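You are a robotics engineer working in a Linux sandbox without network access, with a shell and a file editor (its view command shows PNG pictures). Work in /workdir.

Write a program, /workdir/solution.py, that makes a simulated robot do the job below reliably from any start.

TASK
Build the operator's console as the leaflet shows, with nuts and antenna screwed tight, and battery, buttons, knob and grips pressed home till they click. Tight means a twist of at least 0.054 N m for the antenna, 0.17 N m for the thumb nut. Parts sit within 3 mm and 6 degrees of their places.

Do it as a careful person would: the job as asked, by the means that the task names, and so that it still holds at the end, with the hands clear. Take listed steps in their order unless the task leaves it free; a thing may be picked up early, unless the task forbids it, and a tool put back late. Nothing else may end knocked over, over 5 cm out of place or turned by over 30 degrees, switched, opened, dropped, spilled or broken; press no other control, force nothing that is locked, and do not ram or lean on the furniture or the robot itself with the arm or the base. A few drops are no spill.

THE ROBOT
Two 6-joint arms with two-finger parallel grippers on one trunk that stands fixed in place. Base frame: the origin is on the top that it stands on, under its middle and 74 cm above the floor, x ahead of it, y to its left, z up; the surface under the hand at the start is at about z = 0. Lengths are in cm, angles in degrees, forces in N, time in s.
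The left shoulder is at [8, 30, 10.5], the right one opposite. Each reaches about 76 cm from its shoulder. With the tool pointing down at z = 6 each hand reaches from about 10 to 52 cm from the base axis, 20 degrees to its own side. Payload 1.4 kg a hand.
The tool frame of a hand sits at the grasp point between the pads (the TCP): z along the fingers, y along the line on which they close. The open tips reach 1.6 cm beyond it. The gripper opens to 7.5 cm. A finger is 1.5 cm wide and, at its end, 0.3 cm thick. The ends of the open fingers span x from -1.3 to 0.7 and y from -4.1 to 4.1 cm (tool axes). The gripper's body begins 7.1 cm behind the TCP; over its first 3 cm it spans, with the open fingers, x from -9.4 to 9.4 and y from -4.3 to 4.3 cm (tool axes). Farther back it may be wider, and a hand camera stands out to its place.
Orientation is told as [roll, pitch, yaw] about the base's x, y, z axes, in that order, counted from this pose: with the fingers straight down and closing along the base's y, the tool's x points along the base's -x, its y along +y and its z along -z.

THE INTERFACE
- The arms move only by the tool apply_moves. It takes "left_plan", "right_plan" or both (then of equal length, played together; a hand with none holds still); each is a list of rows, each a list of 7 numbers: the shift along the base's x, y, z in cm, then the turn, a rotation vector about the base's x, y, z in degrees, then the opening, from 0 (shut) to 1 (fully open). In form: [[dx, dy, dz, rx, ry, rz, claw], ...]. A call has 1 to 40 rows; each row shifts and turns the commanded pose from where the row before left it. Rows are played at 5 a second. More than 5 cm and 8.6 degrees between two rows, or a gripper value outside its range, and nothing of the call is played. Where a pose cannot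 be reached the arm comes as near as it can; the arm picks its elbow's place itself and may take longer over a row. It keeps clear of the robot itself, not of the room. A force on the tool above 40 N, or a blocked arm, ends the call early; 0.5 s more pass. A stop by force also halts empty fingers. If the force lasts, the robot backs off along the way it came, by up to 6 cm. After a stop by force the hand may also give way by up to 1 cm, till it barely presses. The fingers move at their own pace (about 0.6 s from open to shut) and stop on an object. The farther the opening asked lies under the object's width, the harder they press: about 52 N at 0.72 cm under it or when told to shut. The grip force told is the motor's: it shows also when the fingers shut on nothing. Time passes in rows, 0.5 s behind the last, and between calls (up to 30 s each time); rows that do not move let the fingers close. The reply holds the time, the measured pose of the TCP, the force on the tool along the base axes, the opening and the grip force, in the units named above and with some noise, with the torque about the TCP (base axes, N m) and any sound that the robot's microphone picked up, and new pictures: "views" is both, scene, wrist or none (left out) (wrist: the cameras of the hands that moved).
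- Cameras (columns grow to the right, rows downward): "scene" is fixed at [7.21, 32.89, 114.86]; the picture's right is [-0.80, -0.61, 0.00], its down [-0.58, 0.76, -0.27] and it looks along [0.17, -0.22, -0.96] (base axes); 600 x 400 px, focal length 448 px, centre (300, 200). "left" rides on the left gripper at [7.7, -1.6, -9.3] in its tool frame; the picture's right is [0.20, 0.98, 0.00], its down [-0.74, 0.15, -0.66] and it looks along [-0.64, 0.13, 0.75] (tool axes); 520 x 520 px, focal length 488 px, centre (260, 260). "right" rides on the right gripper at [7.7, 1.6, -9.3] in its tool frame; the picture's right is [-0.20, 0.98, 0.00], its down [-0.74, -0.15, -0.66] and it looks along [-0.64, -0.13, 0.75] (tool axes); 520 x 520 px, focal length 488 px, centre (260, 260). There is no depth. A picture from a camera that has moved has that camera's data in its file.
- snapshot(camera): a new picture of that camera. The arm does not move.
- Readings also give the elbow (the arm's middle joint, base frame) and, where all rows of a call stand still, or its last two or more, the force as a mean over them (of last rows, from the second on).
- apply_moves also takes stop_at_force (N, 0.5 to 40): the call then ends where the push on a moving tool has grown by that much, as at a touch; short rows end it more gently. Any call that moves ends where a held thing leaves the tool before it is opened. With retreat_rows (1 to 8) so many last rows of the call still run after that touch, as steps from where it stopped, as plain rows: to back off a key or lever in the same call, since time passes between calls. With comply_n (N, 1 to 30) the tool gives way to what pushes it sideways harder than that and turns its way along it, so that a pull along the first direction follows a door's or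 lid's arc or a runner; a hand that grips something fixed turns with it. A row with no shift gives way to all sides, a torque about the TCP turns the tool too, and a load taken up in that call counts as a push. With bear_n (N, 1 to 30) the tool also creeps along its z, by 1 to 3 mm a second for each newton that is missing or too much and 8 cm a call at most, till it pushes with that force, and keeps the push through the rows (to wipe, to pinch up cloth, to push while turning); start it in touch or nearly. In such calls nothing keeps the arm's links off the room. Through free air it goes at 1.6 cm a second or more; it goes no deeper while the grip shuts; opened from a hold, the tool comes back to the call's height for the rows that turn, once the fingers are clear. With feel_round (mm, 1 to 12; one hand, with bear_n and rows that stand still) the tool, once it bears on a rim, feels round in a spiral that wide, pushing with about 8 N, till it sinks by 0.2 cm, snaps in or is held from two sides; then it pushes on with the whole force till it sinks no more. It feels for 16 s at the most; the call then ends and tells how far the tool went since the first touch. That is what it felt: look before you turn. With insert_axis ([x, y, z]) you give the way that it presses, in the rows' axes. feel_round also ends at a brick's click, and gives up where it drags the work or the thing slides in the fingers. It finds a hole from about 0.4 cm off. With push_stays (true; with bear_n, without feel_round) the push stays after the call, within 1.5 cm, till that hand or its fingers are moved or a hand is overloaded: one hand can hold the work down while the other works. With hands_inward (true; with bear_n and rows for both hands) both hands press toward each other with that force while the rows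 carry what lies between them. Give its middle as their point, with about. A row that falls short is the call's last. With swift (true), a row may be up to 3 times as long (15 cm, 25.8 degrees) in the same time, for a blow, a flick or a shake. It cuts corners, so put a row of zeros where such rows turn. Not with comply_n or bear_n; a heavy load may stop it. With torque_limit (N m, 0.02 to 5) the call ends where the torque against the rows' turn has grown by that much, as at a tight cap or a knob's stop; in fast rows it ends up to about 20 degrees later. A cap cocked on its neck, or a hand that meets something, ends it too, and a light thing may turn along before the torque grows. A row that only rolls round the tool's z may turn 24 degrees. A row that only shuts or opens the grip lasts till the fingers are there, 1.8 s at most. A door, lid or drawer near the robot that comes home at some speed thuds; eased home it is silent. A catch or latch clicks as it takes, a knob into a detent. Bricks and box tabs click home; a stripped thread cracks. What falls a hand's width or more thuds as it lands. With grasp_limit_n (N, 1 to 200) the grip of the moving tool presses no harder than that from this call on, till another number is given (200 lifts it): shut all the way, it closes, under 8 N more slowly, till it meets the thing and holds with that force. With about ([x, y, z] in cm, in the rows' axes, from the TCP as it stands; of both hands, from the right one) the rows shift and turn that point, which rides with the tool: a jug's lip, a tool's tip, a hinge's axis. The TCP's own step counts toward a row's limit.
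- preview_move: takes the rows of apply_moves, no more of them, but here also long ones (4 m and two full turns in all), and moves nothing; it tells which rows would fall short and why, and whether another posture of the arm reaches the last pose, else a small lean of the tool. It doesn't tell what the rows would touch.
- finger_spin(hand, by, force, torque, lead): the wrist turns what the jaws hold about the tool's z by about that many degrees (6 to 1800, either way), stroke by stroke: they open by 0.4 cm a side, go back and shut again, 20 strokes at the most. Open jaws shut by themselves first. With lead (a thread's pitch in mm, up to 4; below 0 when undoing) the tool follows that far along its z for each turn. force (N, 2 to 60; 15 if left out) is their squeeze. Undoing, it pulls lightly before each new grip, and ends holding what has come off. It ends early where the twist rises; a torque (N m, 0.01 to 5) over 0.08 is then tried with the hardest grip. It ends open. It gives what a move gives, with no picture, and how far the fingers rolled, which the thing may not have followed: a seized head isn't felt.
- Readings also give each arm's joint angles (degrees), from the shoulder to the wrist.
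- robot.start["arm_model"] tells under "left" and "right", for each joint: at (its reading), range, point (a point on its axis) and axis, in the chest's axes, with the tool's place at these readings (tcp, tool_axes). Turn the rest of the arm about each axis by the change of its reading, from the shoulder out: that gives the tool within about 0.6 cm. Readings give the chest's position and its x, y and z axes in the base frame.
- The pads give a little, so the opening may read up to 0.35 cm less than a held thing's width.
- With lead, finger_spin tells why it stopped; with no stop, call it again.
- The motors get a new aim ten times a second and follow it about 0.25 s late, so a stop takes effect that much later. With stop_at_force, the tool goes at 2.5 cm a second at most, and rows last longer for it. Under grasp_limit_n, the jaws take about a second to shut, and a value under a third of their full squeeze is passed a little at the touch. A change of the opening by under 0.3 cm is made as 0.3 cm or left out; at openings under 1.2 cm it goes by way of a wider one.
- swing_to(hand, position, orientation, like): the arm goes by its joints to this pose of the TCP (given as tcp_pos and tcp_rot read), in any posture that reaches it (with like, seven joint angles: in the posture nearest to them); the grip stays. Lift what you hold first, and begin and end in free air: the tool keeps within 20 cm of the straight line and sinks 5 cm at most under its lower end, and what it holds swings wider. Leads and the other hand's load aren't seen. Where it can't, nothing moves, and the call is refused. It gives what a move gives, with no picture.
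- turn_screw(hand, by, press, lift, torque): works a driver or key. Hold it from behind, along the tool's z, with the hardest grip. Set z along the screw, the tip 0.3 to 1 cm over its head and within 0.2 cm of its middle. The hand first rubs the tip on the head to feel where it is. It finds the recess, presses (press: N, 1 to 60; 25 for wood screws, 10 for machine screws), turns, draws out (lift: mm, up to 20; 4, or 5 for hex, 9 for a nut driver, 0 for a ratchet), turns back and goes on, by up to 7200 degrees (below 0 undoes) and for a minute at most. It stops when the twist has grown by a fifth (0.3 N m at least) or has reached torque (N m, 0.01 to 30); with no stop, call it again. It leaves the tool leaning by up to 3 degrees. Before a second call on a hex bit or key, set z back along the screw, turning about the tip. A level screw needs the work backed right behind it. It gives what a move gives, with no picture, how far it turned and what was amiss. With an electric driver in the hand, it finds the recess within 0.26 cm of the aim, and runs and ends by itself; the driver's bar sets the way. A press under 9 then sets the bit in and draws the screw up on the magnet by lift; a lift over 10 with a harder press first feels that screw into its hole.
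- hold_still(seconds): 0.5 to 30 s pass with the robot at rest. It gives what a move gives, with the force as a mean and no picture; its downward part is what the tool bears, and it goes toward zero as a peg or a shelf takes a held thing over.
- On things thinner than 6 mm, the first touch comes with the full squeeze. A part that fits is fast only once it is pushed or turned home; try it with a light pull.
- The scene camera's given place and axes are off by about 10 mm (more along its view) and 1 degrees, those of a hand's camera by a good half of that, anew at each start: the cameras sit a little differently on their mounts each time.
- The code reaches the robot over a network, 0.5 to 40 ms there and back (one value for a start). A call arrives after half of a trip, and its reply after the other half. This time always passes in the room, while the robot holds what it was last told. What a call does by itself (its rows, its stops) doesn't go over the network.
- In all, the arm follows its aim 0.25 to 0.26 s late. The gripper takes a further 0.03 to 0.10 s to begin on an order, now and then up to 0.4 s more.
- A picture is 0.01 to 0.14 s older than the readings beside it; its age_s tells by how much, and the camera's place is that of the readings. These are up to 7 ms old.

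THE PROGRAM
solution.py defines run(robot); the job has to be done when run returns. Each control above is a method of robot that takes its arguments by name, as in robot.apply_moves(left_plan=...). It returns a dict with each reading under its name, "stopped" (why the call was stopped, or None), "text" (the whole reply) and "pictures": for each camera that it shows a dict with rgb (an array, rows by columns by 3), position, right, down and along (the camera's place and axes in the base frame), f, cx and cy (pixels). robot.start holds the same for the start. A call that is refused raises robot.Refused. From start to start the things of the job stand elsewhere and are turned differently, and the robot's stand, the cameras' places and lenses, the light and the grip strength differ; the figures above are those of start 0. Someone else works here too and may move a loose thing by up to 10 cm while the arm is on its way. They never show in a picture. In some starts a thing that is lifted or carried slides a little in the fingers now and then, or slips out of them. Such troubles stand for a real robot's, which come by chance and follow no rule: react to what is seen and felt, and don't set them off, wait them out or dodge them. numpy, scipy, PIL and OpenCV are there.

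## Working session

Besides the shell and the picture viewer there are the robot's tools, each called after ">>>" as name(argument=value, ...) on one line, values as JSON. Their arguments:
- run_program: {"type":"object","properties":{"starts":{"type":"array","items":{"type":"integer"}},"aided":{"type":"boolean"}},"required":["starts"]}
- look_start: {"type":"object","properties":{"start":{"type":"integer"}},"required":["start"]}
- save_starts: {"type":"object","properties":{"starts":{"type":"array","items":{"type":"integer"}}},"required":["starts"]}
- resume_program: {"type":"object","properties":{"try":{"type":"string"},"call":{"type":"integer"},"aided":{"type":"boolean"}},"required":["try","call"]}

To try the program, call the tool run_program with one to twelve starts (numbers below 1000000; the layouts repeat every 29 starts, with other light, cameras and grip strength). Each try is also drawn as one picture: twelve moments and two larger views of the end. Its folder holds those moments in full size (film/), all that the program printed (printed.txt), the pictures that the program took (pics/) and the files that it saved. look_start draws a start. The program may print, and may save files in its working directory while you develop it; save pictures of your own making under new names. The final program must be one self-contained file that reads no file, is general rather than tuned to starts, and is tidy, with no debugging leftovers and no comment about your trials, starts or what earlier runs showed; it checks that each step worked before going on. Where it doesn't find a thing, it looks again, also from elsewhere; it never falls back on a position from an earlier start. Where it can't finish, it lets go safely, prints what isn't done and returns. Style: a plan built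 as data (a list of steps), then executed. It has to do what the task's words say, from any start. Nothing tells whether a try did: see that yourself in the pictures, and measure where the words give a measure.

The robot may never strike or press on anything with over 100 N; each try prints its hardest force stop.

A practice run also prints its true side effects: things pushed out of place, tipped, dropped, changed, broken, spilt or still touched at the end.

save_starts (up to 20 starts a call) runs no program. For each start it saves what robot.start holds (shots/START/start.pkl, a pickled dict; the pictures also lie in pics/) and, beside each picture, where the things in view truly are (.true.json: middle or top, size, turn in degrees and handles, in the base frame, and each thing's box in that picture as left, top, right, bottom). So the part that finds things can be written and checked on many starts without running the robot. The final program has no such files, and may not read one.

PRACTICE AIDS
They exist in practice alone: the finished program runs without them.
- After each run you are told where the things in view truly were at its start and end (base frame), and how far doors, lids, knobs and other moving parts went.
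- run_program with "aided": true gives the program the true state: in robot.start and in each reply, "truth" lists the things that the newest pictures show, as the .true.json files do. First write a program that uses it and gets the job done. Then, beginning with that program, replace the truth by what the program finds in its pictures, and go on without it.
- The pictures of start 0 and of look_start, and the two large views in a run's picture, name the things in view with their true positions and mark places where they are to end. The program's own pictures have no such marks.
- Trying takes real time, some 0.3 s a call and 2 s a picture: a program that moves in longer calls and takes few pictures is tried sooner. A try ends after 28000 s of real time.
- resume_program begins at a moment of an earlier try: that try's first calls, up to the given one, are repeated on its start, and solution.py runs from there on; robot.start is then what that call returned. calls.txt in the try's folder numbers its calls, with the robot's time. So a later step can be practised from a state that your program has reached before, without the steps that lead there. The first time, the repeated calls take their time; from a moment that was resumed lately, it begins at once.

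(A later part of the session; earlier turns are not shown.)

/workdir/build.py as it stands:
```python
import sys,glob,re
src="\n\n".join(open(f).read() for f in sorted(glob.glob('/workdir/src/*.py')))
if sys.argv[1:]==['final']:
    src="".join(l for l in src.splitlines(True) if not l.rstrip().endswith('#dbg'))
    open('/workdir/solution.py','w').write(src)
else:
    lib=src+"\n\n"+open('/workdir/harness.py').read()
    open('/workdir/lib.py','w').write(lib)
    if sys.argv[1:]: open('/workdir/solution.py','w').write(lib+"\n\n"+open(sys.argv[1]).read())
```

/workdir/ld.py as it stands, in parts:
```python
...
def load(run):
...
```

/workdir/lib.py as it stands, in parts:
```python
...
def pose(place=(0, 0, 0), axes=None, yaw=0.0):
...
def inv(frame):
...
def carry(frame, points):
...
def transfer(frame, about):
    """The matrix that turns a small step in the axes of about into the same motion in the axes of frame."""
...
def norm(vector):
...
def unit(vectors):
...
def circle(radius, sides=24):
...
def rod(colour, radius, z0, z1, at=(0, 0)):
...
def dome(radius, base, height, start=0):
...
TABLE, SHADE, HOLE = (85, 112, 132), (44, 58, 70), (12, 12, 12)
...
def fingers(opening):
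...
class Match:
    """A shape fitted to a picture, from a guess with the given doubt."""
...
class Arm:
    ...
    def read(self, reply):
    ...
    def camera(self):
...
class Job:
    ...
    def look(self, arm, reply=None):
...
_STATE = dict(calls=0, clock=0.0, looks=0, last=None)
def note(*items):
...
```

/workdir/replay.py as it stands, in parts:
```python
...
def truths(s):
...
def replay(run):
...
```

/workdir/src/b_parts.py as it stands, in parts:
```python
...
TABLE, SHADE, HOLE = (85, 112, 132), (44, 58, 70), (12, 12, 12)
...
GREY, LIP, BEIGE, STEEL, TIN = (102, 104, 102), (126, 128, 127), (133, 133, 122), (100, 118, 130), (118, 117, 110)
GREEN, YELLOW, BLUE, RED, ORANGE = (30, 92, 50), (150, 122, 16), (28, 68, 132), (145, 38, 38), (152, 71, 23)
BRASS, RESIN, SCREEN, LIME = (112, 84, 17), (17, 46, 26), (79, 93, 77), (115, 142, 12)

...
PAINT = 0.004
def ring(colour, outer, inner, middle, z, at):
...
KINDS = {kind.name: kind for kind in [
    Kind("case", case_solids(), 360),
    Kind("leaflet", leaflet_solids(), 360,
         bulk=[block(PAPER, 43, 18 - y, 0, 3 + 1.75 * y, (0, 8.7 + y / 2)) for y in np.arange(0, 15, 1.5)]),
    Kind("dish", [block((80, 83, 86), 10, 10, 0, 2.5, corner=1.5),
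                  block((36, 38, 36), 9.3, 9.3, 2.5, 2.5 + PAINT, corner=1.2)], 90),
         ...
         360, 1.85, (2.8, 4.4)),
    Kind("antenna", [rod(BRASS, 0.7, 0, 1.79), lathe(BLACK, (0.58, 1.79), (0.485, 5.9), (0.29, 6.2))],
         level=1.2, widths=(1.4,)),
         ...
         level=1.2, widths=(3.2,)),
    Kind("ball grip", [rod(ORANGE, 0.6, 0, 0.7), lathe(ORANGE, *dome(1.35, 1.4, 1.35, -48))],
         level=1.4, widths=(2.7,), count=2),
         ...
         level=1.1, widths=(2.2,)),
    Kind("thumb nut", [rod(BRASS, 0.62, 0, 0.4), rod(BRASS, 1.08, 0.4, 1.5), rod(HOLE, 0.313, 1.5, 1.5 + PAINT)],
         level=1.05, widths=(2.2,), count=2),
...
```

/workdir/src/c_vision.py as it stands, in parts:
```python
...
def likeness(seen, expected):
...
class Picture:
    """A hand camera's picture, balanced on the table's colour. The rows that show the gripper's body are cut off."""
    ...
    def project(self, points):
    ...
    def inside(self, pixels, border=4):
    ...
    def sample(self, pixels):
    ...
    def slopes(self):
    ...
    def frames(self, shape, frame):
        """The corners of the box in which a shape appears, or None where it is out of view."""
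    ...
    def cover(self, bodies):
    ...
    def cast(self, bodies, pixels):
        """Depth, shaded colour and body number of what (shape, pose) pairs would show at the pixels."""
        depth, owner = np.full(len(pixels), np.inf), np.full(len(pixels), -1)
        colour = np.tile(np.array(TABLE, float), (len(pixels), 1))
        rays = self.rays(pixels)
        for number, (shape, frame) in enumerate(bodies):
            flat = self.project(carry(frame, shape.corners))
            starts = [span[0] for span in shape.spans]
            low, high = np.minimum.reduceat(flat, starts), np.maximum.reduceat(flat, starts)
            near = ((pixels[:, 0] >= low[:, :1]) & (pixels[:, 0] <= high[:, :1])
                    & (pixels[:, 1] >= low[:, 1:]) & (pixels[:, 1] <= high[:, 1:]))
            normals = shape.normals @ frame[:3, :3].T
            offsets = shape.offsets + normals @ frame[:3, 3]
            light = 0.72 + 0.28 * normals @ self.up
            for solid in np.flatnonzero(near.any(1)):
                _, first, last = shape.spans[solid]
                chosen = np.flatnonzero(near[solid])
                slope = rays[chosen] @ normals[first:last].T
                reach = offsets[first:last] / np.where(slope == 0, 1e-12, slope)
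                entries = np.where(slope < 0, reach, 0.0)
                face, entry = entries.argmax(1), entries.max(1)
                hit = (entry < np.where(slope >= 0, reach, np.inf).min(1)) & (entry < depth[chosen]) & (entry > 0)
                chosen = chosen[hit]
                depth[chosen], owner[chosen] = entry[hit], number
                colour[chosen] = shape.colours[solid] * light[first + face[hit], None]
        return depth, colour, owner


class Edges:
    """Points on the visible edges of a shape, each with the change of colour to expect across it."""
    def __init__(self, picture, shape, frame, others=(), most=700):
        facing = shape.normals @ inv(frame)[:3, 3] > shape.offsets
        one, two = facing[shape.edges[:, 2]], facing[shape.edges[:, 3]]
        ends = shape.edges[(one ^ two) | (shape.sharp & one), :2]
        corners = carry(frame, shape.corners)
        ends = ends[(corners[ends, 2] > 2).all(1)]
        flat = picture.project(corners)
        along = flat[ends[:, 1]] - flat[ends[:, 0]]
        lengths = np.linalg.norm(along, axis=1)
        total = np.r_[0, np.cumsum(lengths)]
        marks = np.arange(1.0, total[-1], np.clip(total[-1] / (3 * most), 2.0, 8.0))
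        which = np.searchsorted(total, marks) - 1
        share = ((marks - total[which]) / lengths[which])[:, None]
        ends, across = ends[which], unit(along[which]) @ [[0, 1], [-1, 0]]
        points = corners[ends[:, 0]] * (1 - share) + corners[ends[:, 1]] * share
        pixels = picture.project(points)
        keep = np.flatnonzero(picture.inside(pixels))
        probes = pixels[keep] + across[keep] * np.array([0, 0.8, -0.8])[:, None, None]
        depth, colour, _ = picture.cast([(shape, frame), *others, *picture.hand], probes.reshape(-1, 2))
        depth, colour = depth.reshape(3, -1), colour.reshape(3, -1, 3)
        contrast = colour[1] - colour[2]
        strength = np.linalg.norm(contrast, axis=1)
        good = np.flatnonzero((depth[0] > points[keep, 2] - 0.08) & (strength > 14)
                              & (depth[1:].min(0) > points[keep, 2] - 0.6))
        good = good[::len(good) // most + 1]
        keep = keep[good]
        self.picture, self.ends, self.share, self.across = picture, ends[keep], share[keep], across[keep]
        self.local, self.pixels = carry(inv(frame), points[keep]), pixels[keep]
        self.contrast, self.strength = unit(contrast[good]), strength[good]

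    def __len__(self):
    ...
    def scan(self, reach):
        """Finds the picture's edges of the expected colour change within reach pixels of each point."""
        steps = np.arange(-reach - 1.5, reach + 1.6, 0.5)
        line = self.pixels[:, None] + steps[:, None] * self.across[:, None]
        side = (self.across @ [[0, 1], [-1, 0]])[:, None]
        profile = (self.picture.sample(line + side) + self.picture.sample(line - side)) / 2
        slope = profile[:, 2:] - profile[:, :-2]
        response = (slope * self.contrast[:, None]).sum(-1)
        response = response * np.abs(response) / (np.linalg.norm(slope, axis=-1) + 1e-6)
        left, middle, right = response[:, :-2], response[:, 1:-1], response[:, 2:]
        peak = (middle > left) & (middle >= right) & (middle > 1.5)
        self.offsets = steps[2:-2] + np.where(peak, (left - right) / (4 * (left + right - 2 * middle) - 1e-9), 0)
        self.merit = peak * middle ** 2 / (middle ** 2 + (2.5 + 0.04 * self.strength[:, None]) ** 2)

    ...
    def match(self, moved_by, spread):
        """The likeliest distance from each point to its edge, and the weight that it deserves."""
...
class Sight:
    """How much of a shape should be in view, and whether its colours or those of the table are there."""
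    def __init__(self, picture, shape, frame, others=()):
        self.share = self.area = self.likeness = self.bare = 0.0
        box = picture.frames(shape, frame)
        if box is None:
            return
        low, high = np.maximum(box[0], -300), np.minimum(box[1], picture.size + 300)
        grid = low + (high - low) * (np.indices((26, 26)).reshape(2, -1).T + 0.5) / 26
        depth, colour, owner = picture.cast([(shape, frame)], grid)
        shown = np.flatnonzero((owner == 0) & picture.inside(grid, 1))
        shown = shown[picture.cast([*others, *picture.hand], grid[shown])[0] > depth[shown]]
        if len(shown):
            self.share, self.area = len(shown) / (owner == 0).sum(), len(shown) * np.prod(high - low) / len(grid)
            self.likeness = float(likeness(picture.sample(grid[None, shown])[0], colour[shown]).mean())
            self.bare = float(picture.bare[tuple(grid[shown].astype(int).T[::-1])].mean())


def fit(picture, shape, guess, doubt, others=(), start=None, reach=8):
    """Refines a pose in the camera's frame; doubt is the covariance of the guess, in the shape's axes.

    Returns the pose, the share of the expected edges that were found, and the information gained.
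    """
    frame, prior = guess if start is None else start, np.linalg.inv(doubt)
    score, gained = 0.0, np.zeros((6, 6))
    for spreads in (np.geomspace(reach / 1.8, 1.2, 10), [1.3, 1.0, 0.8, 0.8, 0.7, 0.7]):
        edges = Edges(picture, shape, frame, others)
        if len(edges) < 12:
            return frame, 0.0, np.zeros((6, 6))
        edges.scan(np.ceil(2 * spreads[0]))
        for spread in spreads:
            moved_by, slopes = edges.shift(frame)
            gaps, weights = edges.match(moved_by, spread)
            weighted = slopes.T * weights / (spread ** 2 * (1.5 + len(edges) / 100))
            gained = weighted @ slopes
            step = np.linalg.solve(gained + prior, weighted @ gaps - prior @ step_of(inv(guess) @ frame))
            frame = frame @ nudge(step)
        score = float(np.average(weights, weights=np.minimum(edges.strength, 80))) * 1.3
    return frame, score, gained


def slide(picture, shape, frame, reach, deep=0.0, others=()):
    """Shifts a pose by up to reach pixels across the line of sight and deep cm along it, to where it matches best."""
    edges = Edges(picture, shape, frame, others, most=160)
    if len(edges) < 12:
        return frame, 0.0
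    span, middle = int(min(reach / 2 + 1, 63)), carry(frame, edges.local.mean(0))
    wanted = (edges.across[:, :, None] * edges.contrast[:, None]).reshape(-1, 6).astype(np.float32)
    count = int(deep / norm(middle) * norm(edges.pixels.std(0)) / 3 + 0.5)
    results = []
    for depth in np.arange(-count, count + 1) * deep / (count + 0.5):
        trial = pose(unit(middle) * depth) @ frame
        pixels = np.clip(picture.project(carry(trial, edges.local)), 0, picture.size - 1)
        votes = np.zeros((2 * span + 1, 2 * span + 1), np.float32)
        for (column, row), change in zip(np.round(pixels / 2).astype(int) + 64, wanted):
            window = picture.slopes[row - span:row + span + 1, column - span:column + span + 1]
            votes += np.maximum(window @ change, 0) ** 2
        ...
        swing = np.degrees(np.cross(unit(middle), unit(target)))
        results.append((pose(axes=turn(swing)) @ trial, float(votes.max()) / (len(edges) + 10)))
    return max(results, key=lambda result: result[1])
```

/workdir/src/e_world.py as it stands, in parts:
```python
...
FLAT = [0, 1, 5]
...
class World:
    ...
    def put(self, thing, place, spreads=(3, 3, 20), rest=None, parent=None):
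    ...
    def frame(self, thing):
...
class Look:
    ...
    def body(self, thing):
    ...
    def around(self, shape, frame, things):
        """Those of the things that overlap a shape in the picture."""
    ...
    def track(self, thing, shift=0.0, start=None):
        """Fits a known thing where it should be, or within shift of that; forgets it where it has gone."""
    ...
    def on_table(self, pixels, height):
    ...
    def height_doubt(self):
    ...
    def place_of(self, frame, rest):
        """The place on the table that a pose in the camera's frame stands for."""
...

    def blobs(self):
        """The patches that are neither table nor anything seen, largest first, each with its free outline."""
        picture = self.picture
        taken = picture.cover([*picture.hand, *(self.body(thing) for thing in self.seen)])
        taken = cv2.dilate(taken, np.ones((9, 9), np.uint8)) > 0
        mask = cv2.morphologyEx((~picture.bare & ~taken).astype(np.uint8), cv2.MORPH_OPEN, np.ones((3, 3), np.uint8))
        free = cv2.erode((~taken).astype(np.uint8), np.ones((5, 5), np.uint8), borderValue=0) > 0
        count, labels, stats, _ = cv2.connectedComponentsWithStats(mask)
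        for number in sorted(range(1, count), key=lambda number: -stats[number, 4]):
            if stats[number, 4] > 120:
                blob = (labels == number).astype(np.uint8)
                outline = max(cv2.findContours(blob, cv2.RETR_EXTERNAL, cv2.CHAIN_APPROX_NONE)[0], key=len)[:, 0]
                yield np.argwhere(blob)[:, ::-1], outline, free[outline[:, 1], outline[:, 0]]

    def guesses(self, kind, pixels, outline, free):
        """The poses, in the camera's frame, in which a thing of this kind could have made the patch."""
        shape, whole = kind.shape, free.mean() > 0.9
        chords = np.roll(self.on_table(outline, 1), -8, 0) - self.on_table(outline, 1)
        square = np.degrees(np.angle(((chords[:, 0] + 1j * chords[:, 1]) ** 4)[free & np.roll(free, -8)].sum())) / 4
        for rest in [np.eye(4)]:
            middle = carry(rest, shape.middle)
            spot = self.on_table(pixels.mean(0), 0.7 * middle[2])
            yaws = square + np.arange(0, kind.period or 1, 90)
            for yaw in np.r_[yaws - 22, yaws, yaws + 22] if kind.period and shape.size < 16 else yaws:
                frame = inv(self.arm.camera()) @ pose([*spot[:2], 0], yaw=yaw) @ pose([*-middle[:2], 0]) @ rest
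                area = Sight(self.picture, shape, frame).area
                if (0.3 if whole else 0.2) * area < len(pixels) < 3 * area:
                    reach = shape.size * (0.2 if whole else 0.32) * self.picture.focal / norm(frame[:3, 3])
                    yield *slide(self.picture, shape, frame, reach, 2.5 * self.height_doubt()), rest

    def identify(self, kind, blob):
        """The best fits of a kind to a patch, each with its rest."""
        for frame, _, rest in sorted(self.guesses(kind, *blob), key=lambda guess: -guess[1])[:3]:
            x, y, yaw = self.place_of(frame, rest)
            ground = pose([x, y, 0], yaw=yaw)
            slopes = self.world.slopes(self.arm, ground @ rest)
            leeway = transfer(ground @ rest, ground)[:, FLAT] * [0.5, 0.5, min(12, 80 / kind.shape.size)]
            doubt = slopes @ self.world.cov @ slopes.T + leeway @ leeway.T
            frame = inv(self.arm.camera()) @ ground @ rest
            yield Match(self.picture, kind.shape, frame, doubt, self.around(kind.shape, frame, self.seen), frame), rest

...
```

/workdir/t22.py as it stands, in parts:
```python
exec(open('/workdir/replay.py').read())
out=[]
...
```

View /workdir/tmp/s.png

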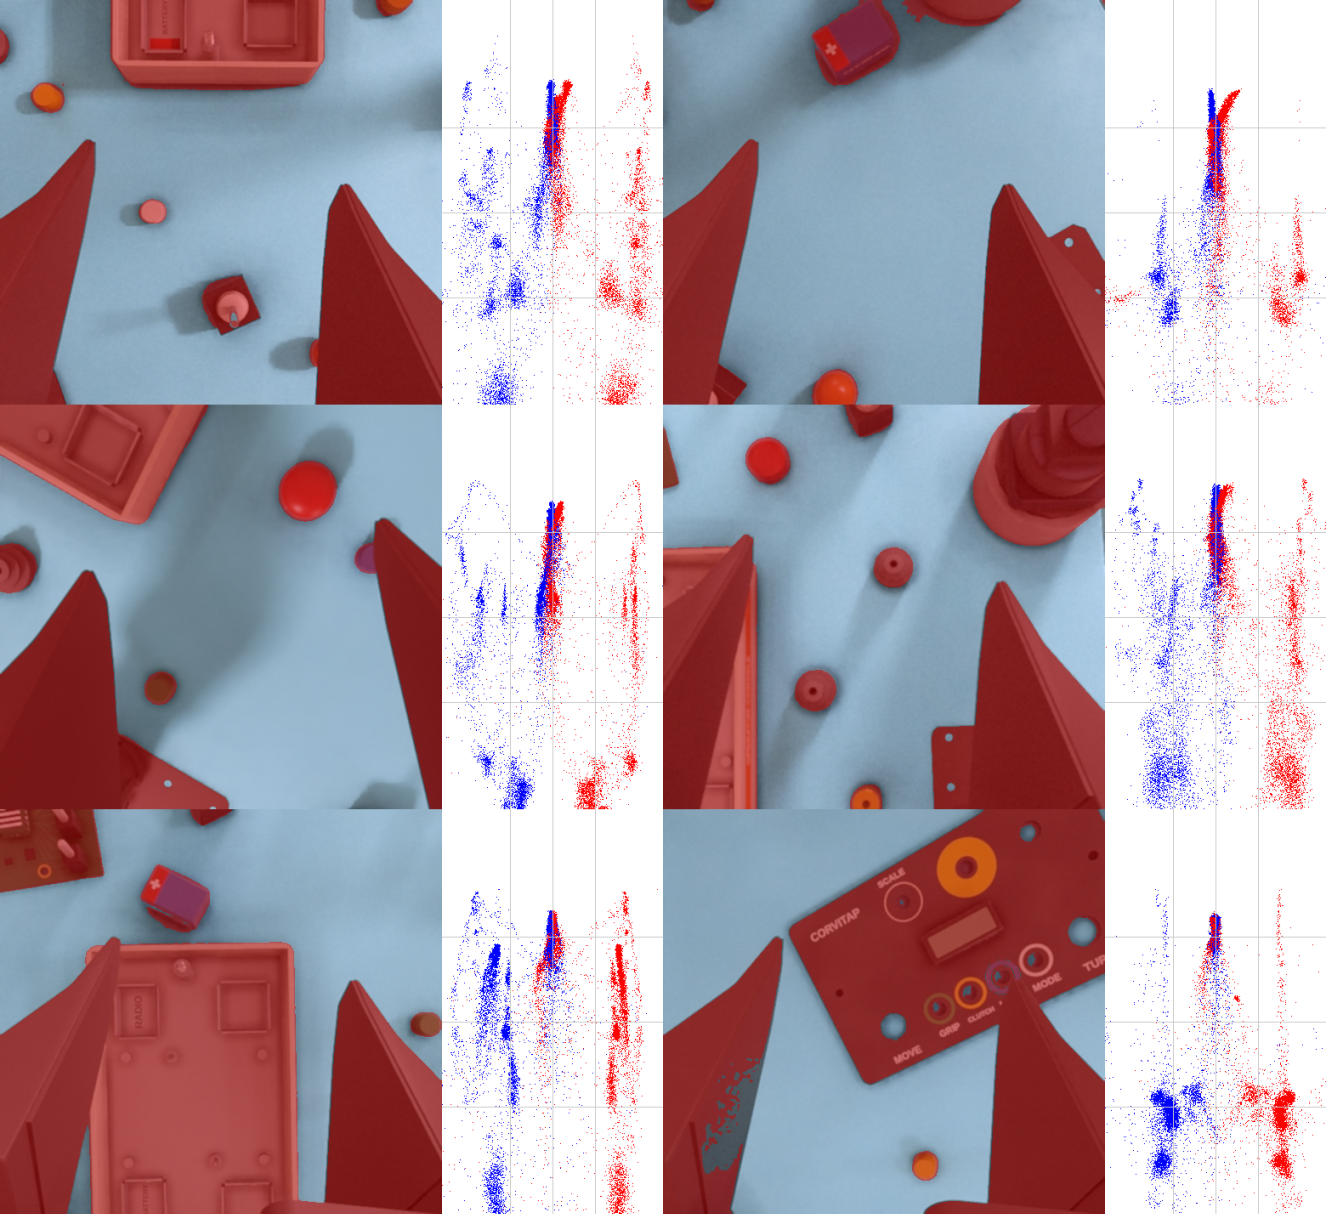

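```bash
cd /workdir/scratch && export OMP_NUM_THREADS=1 && cat > ../t23.py <<'E'
exec(open('/workdir/replay.py').read())
crops={}
def shown(look):
    for t,m in look.seen.items():
        if m.sight.share>.9 and t.kind.shape.size<9:
            c=look.picture.project(carry(m.frame,t.kind.shape.middle));r=look.picture.focal/m.frame[2,3]*max(2,t.kind.shape.size*.45)
            M=np.array([[r/48,0,c[0]-r],[0,r/48,c[1]-r]])
            im=cv2.warpAffine(look.picture.smooth,M,(96,96),flags=cv2.INTER_CUBIC|cv2.WARP_INVERSE_MAP)
            im=(255*np.clip(im[:,:,::-1]/200,0,1)**.7).astype(np.uint8);cv2.putText(im,f'{m.edges:.2f} {m.sight.likeness:.2f}',(0,10),0,.38,(0,255,255))
            crops.setdefault(t.kind.name,[]).append(im)
for run in '009_start0 009_start1 009_start3 009_start8 009_start12 009_start20 009_start28'.split(): replay(run)
rows=[np.hstack((v[::max(1,len(v)//16)]+[v[0]*0]*16)[:16]) for k,v in sorted(crops.items())]
cv2.imwrite('/workdir/tmp/s.png',np.vstack(rows));print(sorted(crops))
E
python ../t23.py
```

```text
['antenna', 'ball grip', 'battery', 'blue button', 'dial knob', 'dust boot', 'green button', 'joystick module', 'radio module', 'stop button', 'thumb nut', 'white button', 'yellow button']
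```

View /workdir/tmp/s.png

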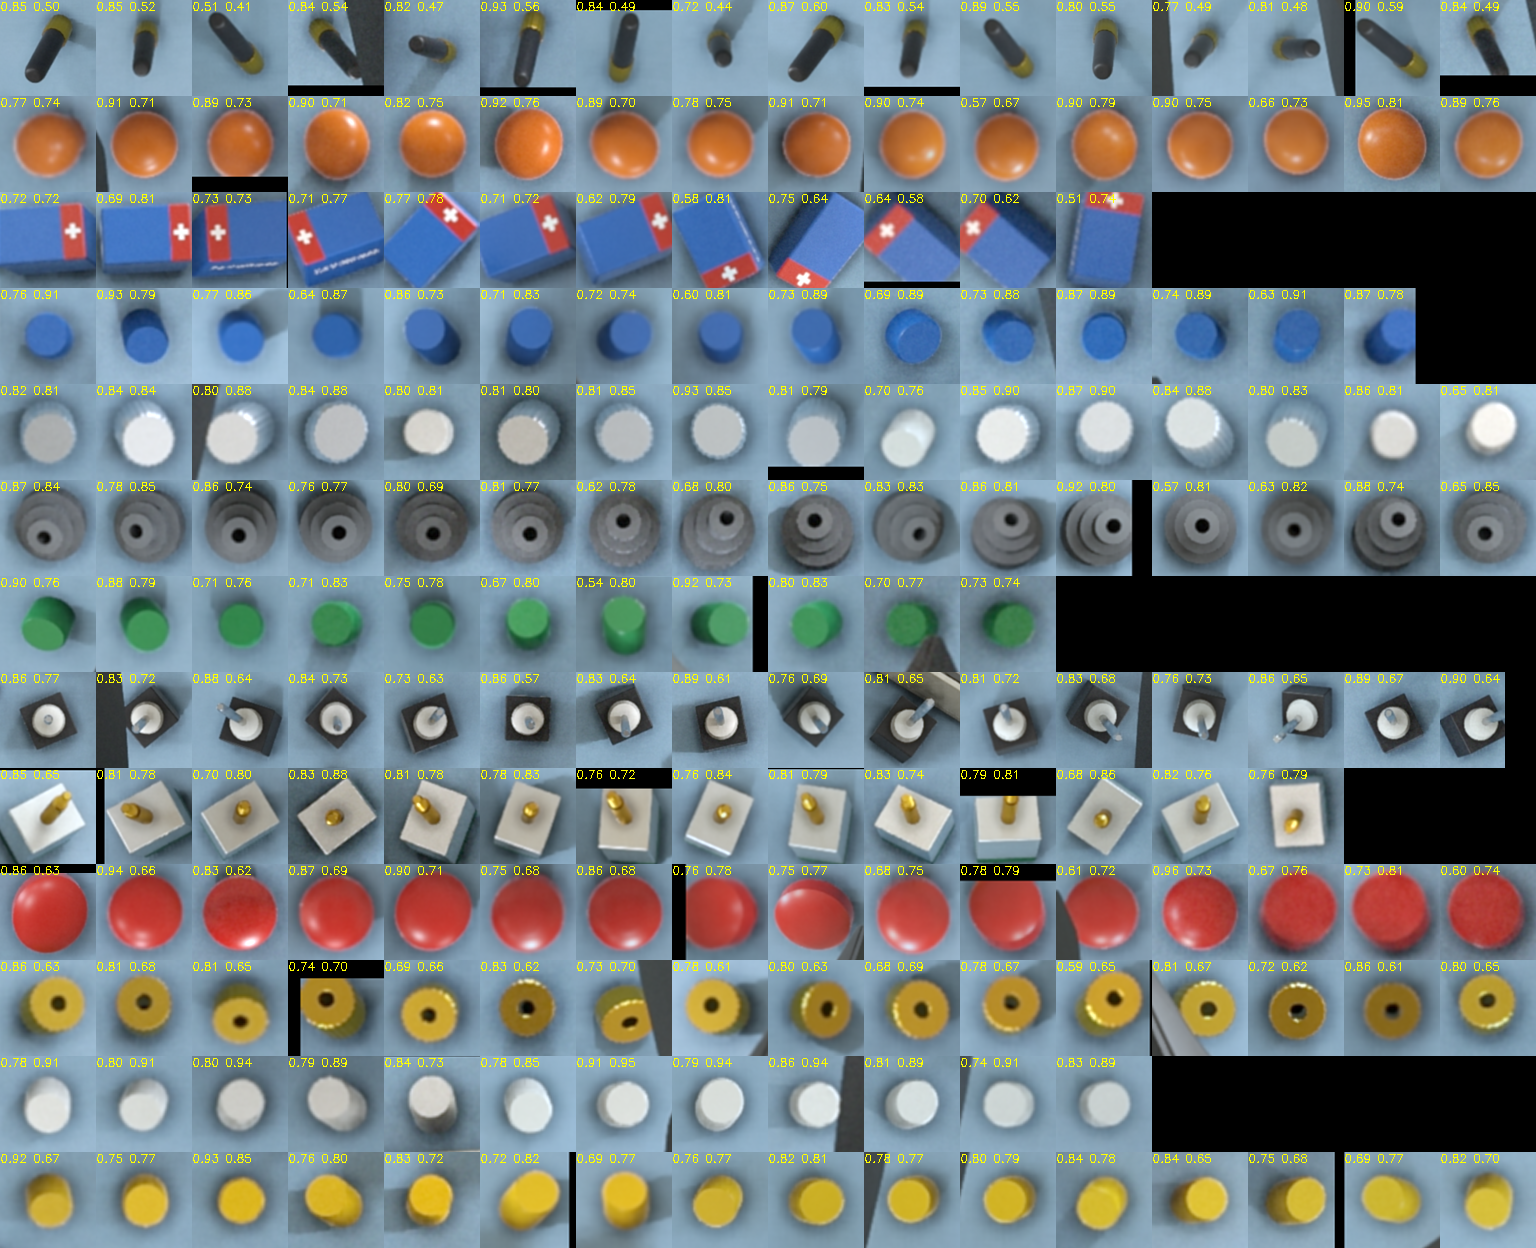

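```bash
cd /workdir/scratch && export OMP_NUM_THREADS=1 && cat > ../t24.py <<'E'
# collects sightings with generous thresholds -> sights.pkl
exec(open('/workdir/replay.py').read())
import copy
S=[]
def shown(look):
    w=look.world
    S.append((run,_STATE['calls'],look.picture,look.arm.camera(),[(t.kind.name,w.frame(t)) for t in look.seen],look.height_doubt()))
out=[]
for run in '009_start0 009_start1 009_start3 009_start8 009_start12 009_start20 009_start28'.split():
    S=[];job=replay(run);w=job.world;tr=truths(int(run.split('start')[1]))
    print(run,sorted(set(k for k in KINDS)-{n for n,_,_ in tr}))
    for _,n,P,cam,seen,hd in S:
        for name,p,yaw in tr:
            pass
    out.append((run,[(n,P.smooth.astype(np.float16),P.focal,P.centre,P.up,P.hand[0][1],cam,seen,hd) for _,n,P,cam,seen,hd in S],[(t.kind.name,w.frame(t)) for t in w.things if t.known],tr))
pickle.dump(out,open('/workdir/tmp/sights.pkl','wb'))
E
python ../t24.py
```

```text
009_start0 ['case', 'dial knob', 'dish', 'leaflet', 'stop button', 'tennis ball', 'white button']
009_start1 ['case', 'dial knob', 'dish', 'leaflet', 'stop button', 'tennis ball', 'white button']
009_start3 ['case', 'dial knob', 'dish', 'green button', 'leaflet', 'stop button', 'tennis ball']
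009_start8 ['case', 'dish', 'leaflet', 'stop button', 'tennis ball', 'yellow button']
009_start12 ['case', 'dial knob', 'dish', 'leaflet', 'stop button', 'tennis ball']
009_start20 ['case', 'dial knob', 'dish', 'leaflet', 'stop button', 'tennis ball', 'white button']
009_start28 ['case', 'dial knob', 'dish', 'leaflet', 'stop button', 'tennis ball']
```

```bash
cd /workdir && export OMP_NUM_THREADS=1 && cat > t25.py <<'E'
exec(open('/workdir/lib.py').read())
import sys
D=_pk.load(open('/workdir/tmp/sights.pkl','rb'))
WH={1:(29.3,3.8),3:(36.6,10.8),8:(27.1,22.9),12:(25,24.7),20:(28.1,52.2),28:(45,14.1)}
RIV={'white button':'dial knob','dial knob':'white button','yellow button':'thumb nut','thumb nut':'yellow button'}
res={};mar={}
hand=fingers(7.5)
for run,looks,final,tr in D:
    s=int(run.split('start')[1]);things={}
    for l in looks:
        for name,F in l[7]:
            if name in('white button','dial knob') and s in WH: name='white button' if norm(F[:2,3]-WH[s])<4 else 'dial knob'
            things[(name,)+tuple((F[:2,3]/8).round()) if KINDS[name].count>1 else name]=(name,F)
    if s==3: things['g']=('green button',pose([14.7,-30.9,0]));things['b']=('battery',pose([10.5,2.3,0],yaw=183))
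    for n,sm,f,c,up,hf,cam,seen,hd in looks:
        P=Picture.__new__(Picture);P.smooth=sm.astype(np.float32);P.focal=f;P.centre=c;P.up=up;P.size=np.array(sm.shape[1::-1]);P.hand=[(hand,hf)]
        for name,F in things.values():
            if name=='leaflet': continue
            g=inv(cam)@F;sh=KINDS[name].shape;si=Sight(P,sh,g)
            if si.share<.9 or n==0: continue
            doubt=np.diag(np.array([.8,.8,max(hd,.15),.5,.5,4])**2)
            m=Match(P,sh,g,doubt,[])
            if m.sight.share<.9: continue
            res.setdefault(name,[]).append((m.edges,m.sight.likeness,m.step[2]))
            if name in RIV:
                r=Match(P,KINDS[RIV[name]].shape,g,doubt,[]);mar.setdefault(name,[]).append(m.merit/(r.merit+1e-3))
for k,v in sorted(res.items()):
    v=np.array(v);print(f'{k:16s}{len(v):3d} edges',np.percentile(v[:,0],[0,10,50]),'like',np.percentile(v[:,1],[0,10,50]),np.sort(mar[k])[:6] if k in mar else '')
E
python t25.py
python - <<'E'
p='src/c_vision.py';s=open(p).read()
s=s.replace('''        colour = np.tile(np.array(TABLE, float), (len(pixels), 1))
''','''        colour, shade = np.tile(np.array(TABLE, float), (len(pixels), 1)), np.ones((len(pixels), 1))
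''')
s=s.replace('''                colour[chosen] = shape.colours[solid] * light[first + face[hit], None]
        return depth, colour, owner''','''                colour[chosen], shade[chosen, 0] = shape.colours[solid], light[first + face[hit]]
        return depth, colour, shade, owner''')
s=s.replace('Depth, shaded colour and body','Depth, colour, shading and body')
s=s.replace('''        depth, colour, _ = picture.cast([(shape, frame), *others, *picture.hand], probes.reshape(-1, 2))
        depth, colour = depth.reshape(3, -1), colour.reshape(3, -1, 3)
        contrast = colour[1] - colour[2]
        strength = np.linalg.norm(contrast, axis=1)
        good = np.flatnonzero((depth[0] > points[keep, 2] - 0.08) & (strength > 14)
''','''        depth, colour, shade, _ = picture.cast([(shape, frame), *others, *picture.hand], probes.reshape(-1, 2))
        depth, (_, one, two) = depth.reshape(3, -1), (colour * shade).reshape(3, -1, 3)
        sides = np.array([one - two, 0.6 * one - two, one - 0.6 * two]).transpose(1, 0, 2)
        strength = np.linalg.norm(one - two, axis=1)
        painted = np.linalg.norm(np.subtract(*colour.reshape(3, -1, 3)[1:]), axis=1) > 0
        sides[~painted] = sides[~painted, :1]
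        good = np.flatnonzero((depth[0] > points[keep, 2] - 0.08) & (strength > 14)
''')
s=s.replace('''        self.contrast, self.strength = unit(contrast[good]), strength[good]
''','''        self.contrasts, self.strength = unit(sides[good]), (strength * np.where(painted, 1, 0.25))[good]
''')
s=s.replace('''        response = (slope * self.contrast[:, None]).sum(-1)
        response = response * np.abs(response) / (np.linalg.norm(slope, axis=-1) + 1e-6)
''','''        response = (slope @ self.contrasts.swapaxes(1, 2) * [1, 0.8, 0.8]).max(-1).clip(0)
        response = response ** 3 / ((slope ** 2).sum(-1) + 1e-6)
''')
s=s.replace("depth, colour, owner = picture.cast([(shape, frame)], grid)","depth, colour, shade, owner = picture.cast([(shape, frame)], grid)")
s=s.replace("[0], colour[shown]).mean())","[0], (colour * shade)[shown]).mean())")
s=s.replace("edges.contrast[:, None]","edges.contrasts[:, :1]")
s=s.replace('''        score = float(np.average(weights, weights=np.minimum(edges.strength, 80))) * 1.3''','''        score = 1.35 * np.average(weights * np.exp(-0.5 * (gaps / 0.9) ** 2), weights=np.minimum(edges.strength, 80))''')
open(p,'w').write(s)
E
python build.py; python t25.py
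```

```text
antenna          16 edges [0.71 0.75 0.84] like [0.45 0.47 0.5 ] 
ball grip        19 edges [0.76 0.84 0.88] like [0.73 0.73 0.75] 
battery           9 edges [0.51 0.53 0.7 ] like [0.5  0.6  0.77] 
blue button      19 edges [0.41 0.46 0.73] like [0.74 0.77 0.87] 
case              4 edges [0.81 0.82 0.85] like [0.77 0.77 0.81] 
circuit board    12 edges [0.81 0.82 0.86] like [0.62 0.65 0.69] 
dial knob        15 edges [0.62 0.79 0.81] like [0.68 0.8  0.84] [1.65 1.77 1.77 1.87 1.94 1.98]
dust boot        24 edges [0.45 0.54 0.74] like [0.69 0.74 0.79] 
face panel        4 edges [0.9  0.9  0.93] like [0.78 0.79 0.81] 
green button     11 edges [0.57 0.62 0.74] like [0.47 0.72 0.8 ] 
joystick module  20 edges [0.73 0.75 0.84] like [0.57 0.61 0.67] 
radio module     14 edges [0.67 0.74 0.79] like [0.65 0.73 0.79] 
stop button      14 edges [0.63 0.7  0.82] like [0.62 0.67 0.74] 
thumb nut        29 edges [0.47 0.55 0.73] like [0.61 0.62 0.68] [1.29 1.3  1.47 1.58 1.59 1.61]
white button     17 edges [0.67 0.76 0.81] like [0.73 0.83 0.9 ] [1.03 1.21 1.24 1.33 1.35 1.4 ]
yellow button    20 edges [0.68 0.71 0.81] like [0.66 0.69 0.77] [1.89 1.94 2.05 2.09 2.11 2.17]
antenna          16 edges [0.76 0.78 0.85] like [0.45 0.47 0.5 ] 
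ball grip        19 edges [0.54 0.66 0.77] like [0.73 0.73 0.75] 
battery           9 edges [0.5  0.54 0.66] like [0.5  0.6  0.77] 
blue button      19 edges [0.37 0.63 0.81] like [0.74 0.78 0.87] 
case              4 edges [0.85 0.86 0.9 ] like [0.77 0.77 0.81] 
circuit board    11 edges [0.83 0.85 0.88] like [0.62 0.65 0.69] 
dial knob        15 edges [0.57 0.8  0.89] like [0.68 0.79 0.85] [1.58 1.8  1.81 1.85 1.86 1.94]
dust boot        24 edges [0.4  0.46 0.71] like [0.69 0.74 0.79] 
face panel        4 edges [0.9  0.9  0.93] like [0.78 0.79 0.81] 
green button     11 edges [0.48 0.55 0.7 ] like [0.48 0.72 0.8 ] 
joystick module  20 edges [0.68 0.69 0.83] like [0.57 0.61 0.67] 
radio module     14 edges [0.77 0.79 0.83] like [0.65 0.73 0.79] 
stop button      15 edges [0.56 0.65 0.74] like [0.62 0.67 0.74] 
thumb nut        29 edges [0.58 0.61 0.71] like [0.61 0.61 0.67] [1.26 1.32 1.4  1.41 1.47 1.57]
white button     17 edges [0.8  0.81 0.9 ] like [0.73 0.84 0.9 ] [1.51 1.56 1.64 1.66 1.67 1.68]
yellow button    20 edges [0.63 0.69 0.76] like [0.68 0.69 0.77] [2.02 2.17 2.21 2.22 2.23 2.29]
```

```bash
cd /workdir && export OMP_NUM_THREADS=1 && python - <<'E'
s=open('t25.py').read()
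s=s.replace("            if name in RIV:","""            e=Edges(P,sh,m.frame);e.scan(3);gp,wt=e.match(np.zeros(len(e)),1.3)
            o1=P.cast([(sh,m.frame)],e.pixels+e.across)[3];o2=P.cast([(sh,m.frame)],e.pixels-e.across)[3];sg=(o2-o1)
            if (sg!=0).any(): B.setdefault(name,[]).append(np.average(gp*sg,weights=wt*abs(sg)+1e-9))
            if m.edges<.56:
                c=P.project(carry(m.frame,sh.middle));r=P.focal/m.frame[2,3]*max(2,sh.size*.6);k=96/r
                im=cv2.warpAffine(P.smooth,np.array([[r/96,0,c[0]-r],[0,r/96,c[1]-r]]),(192,192),flags=cv2.INTER_CUBIC|cv2.WARP_INVERSE_MAP)
                im=(255*np.clip(im[:,:,::-1]/200,0,1)**.7).astype(np.uint8)
                for px in e.pixels: cv2.circle(im,tuple(((px-c+r)*k).round().astype(int).tolist()),1,(255,0,255),-1)
                C.append(im)
            if name in RIV:""").replace("res={};","res={};B={};C=[];")
s+="""
print({k:round(float(np.mean(v)),2) for k,v in B.items()})
C+=[C[0]*0]*24;cv2.imwrite('tmp/s.png',np.vstack([np.hstack(C[i:i+8]) for i in(0,8)]))
"""
open('t25.py','w').write(s)
E
python t25.py | tail -1
```

```text
{'case': -0.09, 'radio module': 0.0, 'thumb nut': 0.1, 'battery': -0.12, 'joystick module': -0.19, 'blue button': 0.03, 'dust boot': 0.22, 'white button': 0.16, 'dial knob': 0.01, 'yellow button': -0.01, 'ball grip': -0.42, 'face panel': -0.05, 'circuit board': -0.07, 'antenna': -0.07, 'green button': -0.04, 'stop button': -0.14}
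```

View /workdir/tmp/s.png

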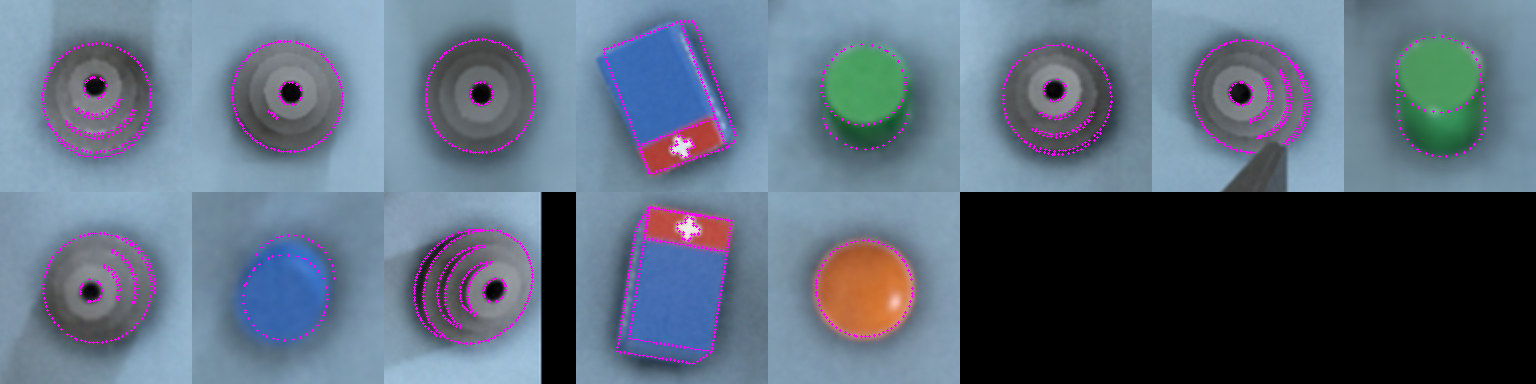

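```bash
cd /workdir && export OMP_NUM_THREADS=1 && python - <<'E'
p='src/c_vision.py';s=open(p).read()
s=s.replace("np.ones((len(pixels), 1))\n","np.full((len(pixels), 1), 0.8)\n")
s=s.replace('''        self.contrasts, self.strength = unit(sides[good]), (strength * np.where(painted, 1, 0.25))[good]
''','''        self.contrasts, self.strength, self.trust = unit(sides[good]), strength[good], 0.3 + 0.7 * painted[good]
''')
s=s.replace("weighted = slopes.T * weights /","weighted = slopes.T * weights * edges.trust /")
s=s.replace('''        score = 1.35 * np.average(weights * np.exp(-0.5 * (gaps / 0.9) ** 2), weights=np.minimum(edges.strength, 80))''','''        found = weights * np.exp(-0.5 * (gaps / 0.9) ** 2)
        score = 1.35 * np.average(found, weights=np.minimum(edges.strength, 80) * edges.trust)''')
s=s.replace("edges.contrasts[:, :1]).reshape(-1, 6).astype(np.float32)","edges.contrasts[:, :1]).reshape(-1, 6)\n    wanted = (wanted * np.sqrt(edges.trust[:, None])).astype(np.float32)")
s=s.replace("float(votes.max()) / (len(edges) + 10)","votes.max() / (edges.trust.sum() + 10)")
open(p,'w').write(s)
p='src/b_parts.py';s=open(p).read()
s=s.replace("dome(1.35, 1.4, 1.35, -48)","dome(1.325, 1.4, 1.35, -48)")
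open(p,'w').write(s)
E
python build.py; python t25.py
```

```text
antenna          16 edges [0.77 0.78 0.85] like [0.45 0.48 0.5 ] 
ball grip        19 edges [0.83 0.9  0.93] like [0.73 0.73 0.76] 
battery           9 edges [0.65 0.7  0.77] like [0.5  0.6  0.77] 
blue button      19 edges [0.74 0.79 0.86] like [0.74 0.78 0.87] 
case              4 edges [0.86 0.87 0.91] like [0.77 0.77 0.81] 
circuit board    11 edges [0.82 0.85 0.87] like [0.62 0.65 0.69] 
dial knob        15 edges [0.79 0.85 0.9 ] like [0.79 0.8  0.84] [1.7  1.74 1.79 1.84 1.86 1.86]
dust boot        24 edges [0.46 0.54 0.78] like [0.69 0.74 0.79] 
face panel        4 edges [0.9  0.91 0.94] like [0.78 0.79 0.81] 
green button     11 edges [0.62 0.7  0.77] like [0.47 0.72 0.79] 
joystick module  20 edges [0.71 0.72 0.84] like [0.57 0.61 0.68] 
radio module     14 edges [0.8  0.82 0.87] like [0.65 0.73 0.79] 
stop button      14 edges [0.7  0.7  0.79] like [0.62 0.66 0.74] 
thumb nut        29 edges [0.66 0.73 0.83] like [0.61 0.62 0.68] [1.47 1.49 1.51 1.59 1.65 1.7 ]
white button     17 edges [0.81 0.82 0.9 ] like [0.72 0.84 0.9 ] [1.55 1.57 1.61 1.68 1.71 1.76]
yellow button    20 edges [0.7  0.79 0.83] like [0.68 0.7  0.79] [2.39 2.65 2.67 2.9  3.07 3.25]
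{'case': -0.08, 'radio module': 0.06, 'thumb nut': 0.02, 'battery': -0.04, 'joystick module': -0.16, 'blue button': -0.02, 'dust boot': 0.16, 'white button': 0.15, 'dial knob': 0.04, 'yellow button': -0.11, 'ball grip': -0.07, 'face panel': -0.04, 'circuit board': -0.07, 'antenna': -0.09, 'green button': -0.05, 'stop button': -0.08}
```

```bash
cd /workdir && export OMP_NUM_THREADS=1 && python - <<'E'
s=open('t25.py').read()
s=s.replace("            if m.edges<.56:","""            lo,hi=P.frames(sh,m.frame);grid=lo+(hi-lo)*np.random.rand(300,2);grid=grid[P.inside(grid)];dd,cc,ss,oo=P.cast([(sh,m.frame)],grid);sm_=P.sample(grid[None])[0]
            for c_,s_,o_,v_ in zip(cc,ss[:,0],oo,sm_):
                if o_==0 and sh.size<9: K.setdefault((name,tuple(c_.astype(int).tolist()),'top' if s_>.9 else 'side'),[]).append(v_/s_)
            if m.edges<.56:""").replace("res={};","res={};K={};")
s+="""
for k,v in sorted(K.items()):
    if len(v)>150: print(k,np.median(v,0).round())
"""
open('t26.py','w').write(s)
E
python t26.py | tail -n +18
```

```text
('antenna', (29, 31, 32), 'side') [33. 38. 41.]
('antenna', (29, 31, 32), 'top') [24. 25. 25.]
('antenna', (112, 84, 17), 'side') [70. 72. 40.]
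('antenna', (112, 84, 17), 'top') [48. 48. 31.]
('ball grip', (152, 71, 23), 'side') [139.  68.  28.]
('ball grip', (152, 71, 23), 'top') [137.  62.  21.]
('battery', (28, 68, 132), 'side') [ 40.  62. 107.]
('battery', (28, 68, 132), 'top') [ 29.  61. 122.]
('battery', (145, 38, 38), 'top') [125.  36.  33.]
('blue button', (28, 68, 132), 'side') [ 23.  56. 109.]
('blue button', (28, 68, 132), 'top') [ 26.  60. 120.]
('dial knob', (100, 118, 130), 'side') [ 95. 122. 142.]
('dial knob', (150, 154, 152), 'top') [130. 135. 139.]
('dust boot', (12, 12, 12), 'top') [7. 8. 8.]
('dust boot', (58, 63, 64), 'side') [59. 66. 72.]
('dust boot', (58, 63, 64), 'top') [53. 57. 61.]
('green button', (30, 92, 50), 'side') [22. 68. 42.]
('green button', (30, 92, 50), 'top') [26. 80. 39.]
('joystick module', (29, 31, 32), 'side') [34. 41. 48.]
('joystick module', (29, 31, 32), 'top') [21. 21. 21.]
('joystick module', (100, 118, 130), 'side') [ 93. 108. 118.]
('joystick module', (150, 154, 152), 'side') [110. 112. 108.]
('joystick module', (150, 154, 152), 'top') [130. 132. 128.]
('radio module', (100, 118, 130), 'side') [ 80. 103. 115.]
('radio module', (112, 84, 17), 'side') [125.  95.  31.]
('radio module', (118, 117, 110), 'top') [127. 126. 117.]
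('stop button', (145, 38, 38), 'side') [123.  38.  39.]
('stop button', (145, 38, 38), 'top') [123.  26.  22.]
('thumb nut', (12, 12, 12), 'top') [31. 23.  5.]
('thumb nut', (112, 84, 17), 'side') [80. 80. 48.]
('thumb nut', (112, 84, 17), 'top') [116.  87.  19.]
('white button', (150, 154, 152), 'side') [144. 152. 151.]
('white button', (150, 154, 152), 'top') [157. 162. 159.]
('yellow button', (150, 122, 16), 'side') [139. 112.  27.]
('yellow button', (150, 122, 16), 'top') [155. 124.  20.]
```

```bash
cd /workdir && export OMP_NUM_THREADS=1 && python - <<'E'
p='src/b_parts.py';s=open(p).read()
s=s.replace("BRASS, RESIN, SCREEN, LIME = (112, 84, 17),","BRASS, KNURL, RESIN, SCREEN, LIME = (114, 86, 19), (76, 76, 42),")
s=s.replace("rod(BRASS, 0.7, 0, 1.79)","rod(KNURL, 0.7, 0, 1.79)")
s=s.replace('''[rod(BRASS, 0.62, 0, 0.4), rod(BRASS, 1.08, 0.4, 1.5), rod(HOLE, 0.313, 1.5, 1.5 + PAINT)],''','''[rod(KNURL, 0.62, 0, 0.4), rod(KNURL, 1.08, 0.4, 1.5), *ring(BRASS, 1.08, 0.313, HOLE, 1.5, (0, 0))],''')
s=s.replace("(30, 92, 50), (150, 122, 16), (28, 68, 132), (145, 38, 38), (152, 71, 23)","(26, 82, 44), (152, 122, 20), (27, 62, 122), (128, 32, 29), (140, 65, 23)")
open(p,'w').write(s)
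p='src/e_world.py';s=open(p).read()
i=s.index('    def blobs(self)')
s=s[:i]+'''    def blobs(self):
        """The patches that are neither table nor anything seen, largest first, each with its outline."""
        picture = self.picture
        taken = picture.cover([*picture.hand, *(self.body(thing) for thing in self.seen)])
        taken = cv2.dilate(taken, np.ones((9, 9), np.uint8)) > 0
        mask = cv2.morphologyEx((~picture.bare & ~taken).astype(np.uint8), cv2.MORPH_OPEN, np.ones((3, 3), np.uint8))
        free = cv2.erode((~taken).astype(np.uint8), np.ones((5, 5), np.uint8), borderValue=0) > 0
        count, labels, stats, _ = cv2.connectedComponentsWithStats(mask)
        for number in sorted(range(1, count), key=lambda number: -stats[number, 4]):
            if stats[number, 4] > 120:
                blob = (labels == number).astype(np.uint8)
                outline = max(cv2.findContours(blob, cv2.RETR_EXTERNAL, cv2.CHAIN_APPROX_NONE)[0], key=len)[:, 0]
                yield np.argwhere(blob)[:, ::-1], outline, free[outline[:, 1], outline[:, 0]]

    def guesses(self, kind, pixels, outline, free):
        """The poses, in the camera's frame, in which a thing of this kind could have made the patch."""
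        shape, whole, deep = kind.shape, free.mean() > 0.9, 2.5 * self.height_doubt()
        chords = np.roll(self.on_table(outline, 1), -8, 0) - self.on_table(outline, 1)
        square = np.degrees(np.angle(((chords[:, 0] + 1j * chords[:, 1]) ** 4)[free & np.roll(free, -8)].sum())) / 4
        for rest in [np.eye(4)]:
            middle = carry(rest, shape.middle)
            spot = self.on_table(pixels.mean(0), 0.7 * middle[2])
            yaws = square + np.arange(0, kind.period or 1, 90)
            for yaw in np.r_[yaws - 22, yaws, yaws + 22] if kind.period and shape.size < 16 else yaws:
                frame = inv(self.arm.camera()) @ pose([*spot[:2], 0], yaw=yaw) @ pose([*-middle[:2], 0]) @ rest
                area = Sight(self.picture, shape, frame).area
                if (0.3 if whole else 0.2) * area < len(pixels) < 2.2 * area:
                    reach = shape.size * (0.18 if whole else 0.32) * self.picture.focal / norm(frame[:3, 3])
                    yield *slide(self.picture, shape, frame, reach, deep), rest

    def identify(self, kind, pixels, outline, free):
        """The best fits of a kind to a patch, or to what the patch has of its colours, each with its rest."""
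        every = len(pixels) // 1500 + 1
        colours = self.picture.smooth[pixels[::every, 1], pixels[::every, 0]]
        similar = np.repeat(likeness(colours[:, None], 0.85 * kind.palette).max(1) > 0.4, every)[:len(pixels)]
        pixels = pixels if similar.mean() > 0.55 else pixels[similar]
        if len(pixels) < 120:
            return
        for frame, _, rest in sorted(self.guesses(kind, pixels, outline, free), key=lambda guess: -guess[1])[:3]:
            x, y, yaw = self.place_of(frame, rest)
            ground = pose([x, y, 0], yaw=yaw)
            slopes = self.world.slopes(self.arm, ground @ rest)
            leeway = transfer(ground @ rest, ground)[:, FLAT] * [0.5, 0.5, min(12, 80 / kind.shape.size)]
            doubt = slopes @ self.world.cov @ slopes.T + leeway @ leeway.T
            frame = inv(self.arm.camera()) @ ground @ rest
            yield Match(self.picture, kind.shape, frame, doubt, self.around(kind.shape, frame, self.seen), frame), rest

    def discover(self):
        """Finds out what the patches are that nothing accounts for."""
        tried = set()
        while blob := next((blob for blob in self.blobs() if len(blob[0]) not in tried), None):
            tried.add(len(blob[0]))
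            if norm(self.on_table(blob[0].mean(0), 0) - self.arm.camera()[:3, 3]) < 60:
                self.explain(blob)

    def explain(self, blob):
        world, found = self.world, []
        for kind in KINDS.values():
            missing = [thing for thing in world.things if thing.kind is kind and thing not in self.seen
                       and not thing.parent and thing is not self.arm.held]
            if missing:
                found += [(match, rest, missing) for match, rest in self.identify(kind, *blob)]
        note(" blob", len(blob[0]), self.on_table(blob[0].mean(0), 0)[:2], [(e[2][0].kind.name, f'{e[0].merit:.2f} {e[0].edges:.2f} {e[0].sight.share:.2f}') for e in sorted(found, key=lambda e: -e[0].merit)[:3]])  #dbg
        match, rest, missing = max(found, key=lambda entry: entry[0].merit, default=(None, None, None))
        if match and match.good and match.edges > 0.6 and match.merit > 0.38 and (
                match.sight.share > 0.75 or match.sight.area > 10000):
            place = self.place_of(match.frame, rest)
            thing = min(missing, key=lambda one: norm(world.state[one.slots[:2]] - place[:2]) if one.known else 3)
            note(" FOUND", thing.kind.name, np.array(place), thing.known and world.state[thing.slots])  #dbg
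            world.put(thing, place, (10, 10, 60), rest)
            self.track(thing, start=match.frame)
'''
open(p,'w').write(s)
E
python build.py && cd scratch && (python ../replay.py 009_start{0,1,3} & python ../replay.py 009_start{8,12,20,28}; wait)
```

```text
009_start0 missing ['dish'] off [] cpu 16 [True, True]
009_start1 missing ['dish'] off [('circuit board', 2.1), ('joystick module', 1.7), ('radio module', 1.7), ('antenna', 2.1), ('dust boot', 1.8), ('dust boot', 1.8), ('ball grip', 2.3), ('thumb nut', 2.3), ('green button', 2.2), ('blue button', 2.1)] cpu 19 [True, True]
009_start3 missing ['dish', 'tennis ball'] off [] cpu 14 [True, True]
009_start8 missing ['dish', 'tennis ball'] off [] cpu 18 [True, True]
009_start12 missing ['dish'] off [] cpu 18 [True, True]
009_start20 missing ['leaflet', 'dish'] off [] cpu 18 [True, True]
009_start28 missing ['dish', 'dust boot', 'thumb nut'] off [('face panel', 2.5), ('circuit board', 1.5), ('radio module', 2.0), ('battery', 2.0), ('antenna', 1.7), ('ball grip', 2.3), ('thumb nut', 2.4), ('yellow button', 1.7), ('blue button', 1.9), ('white button', 1.6)] cpu 17 [True, True]
```

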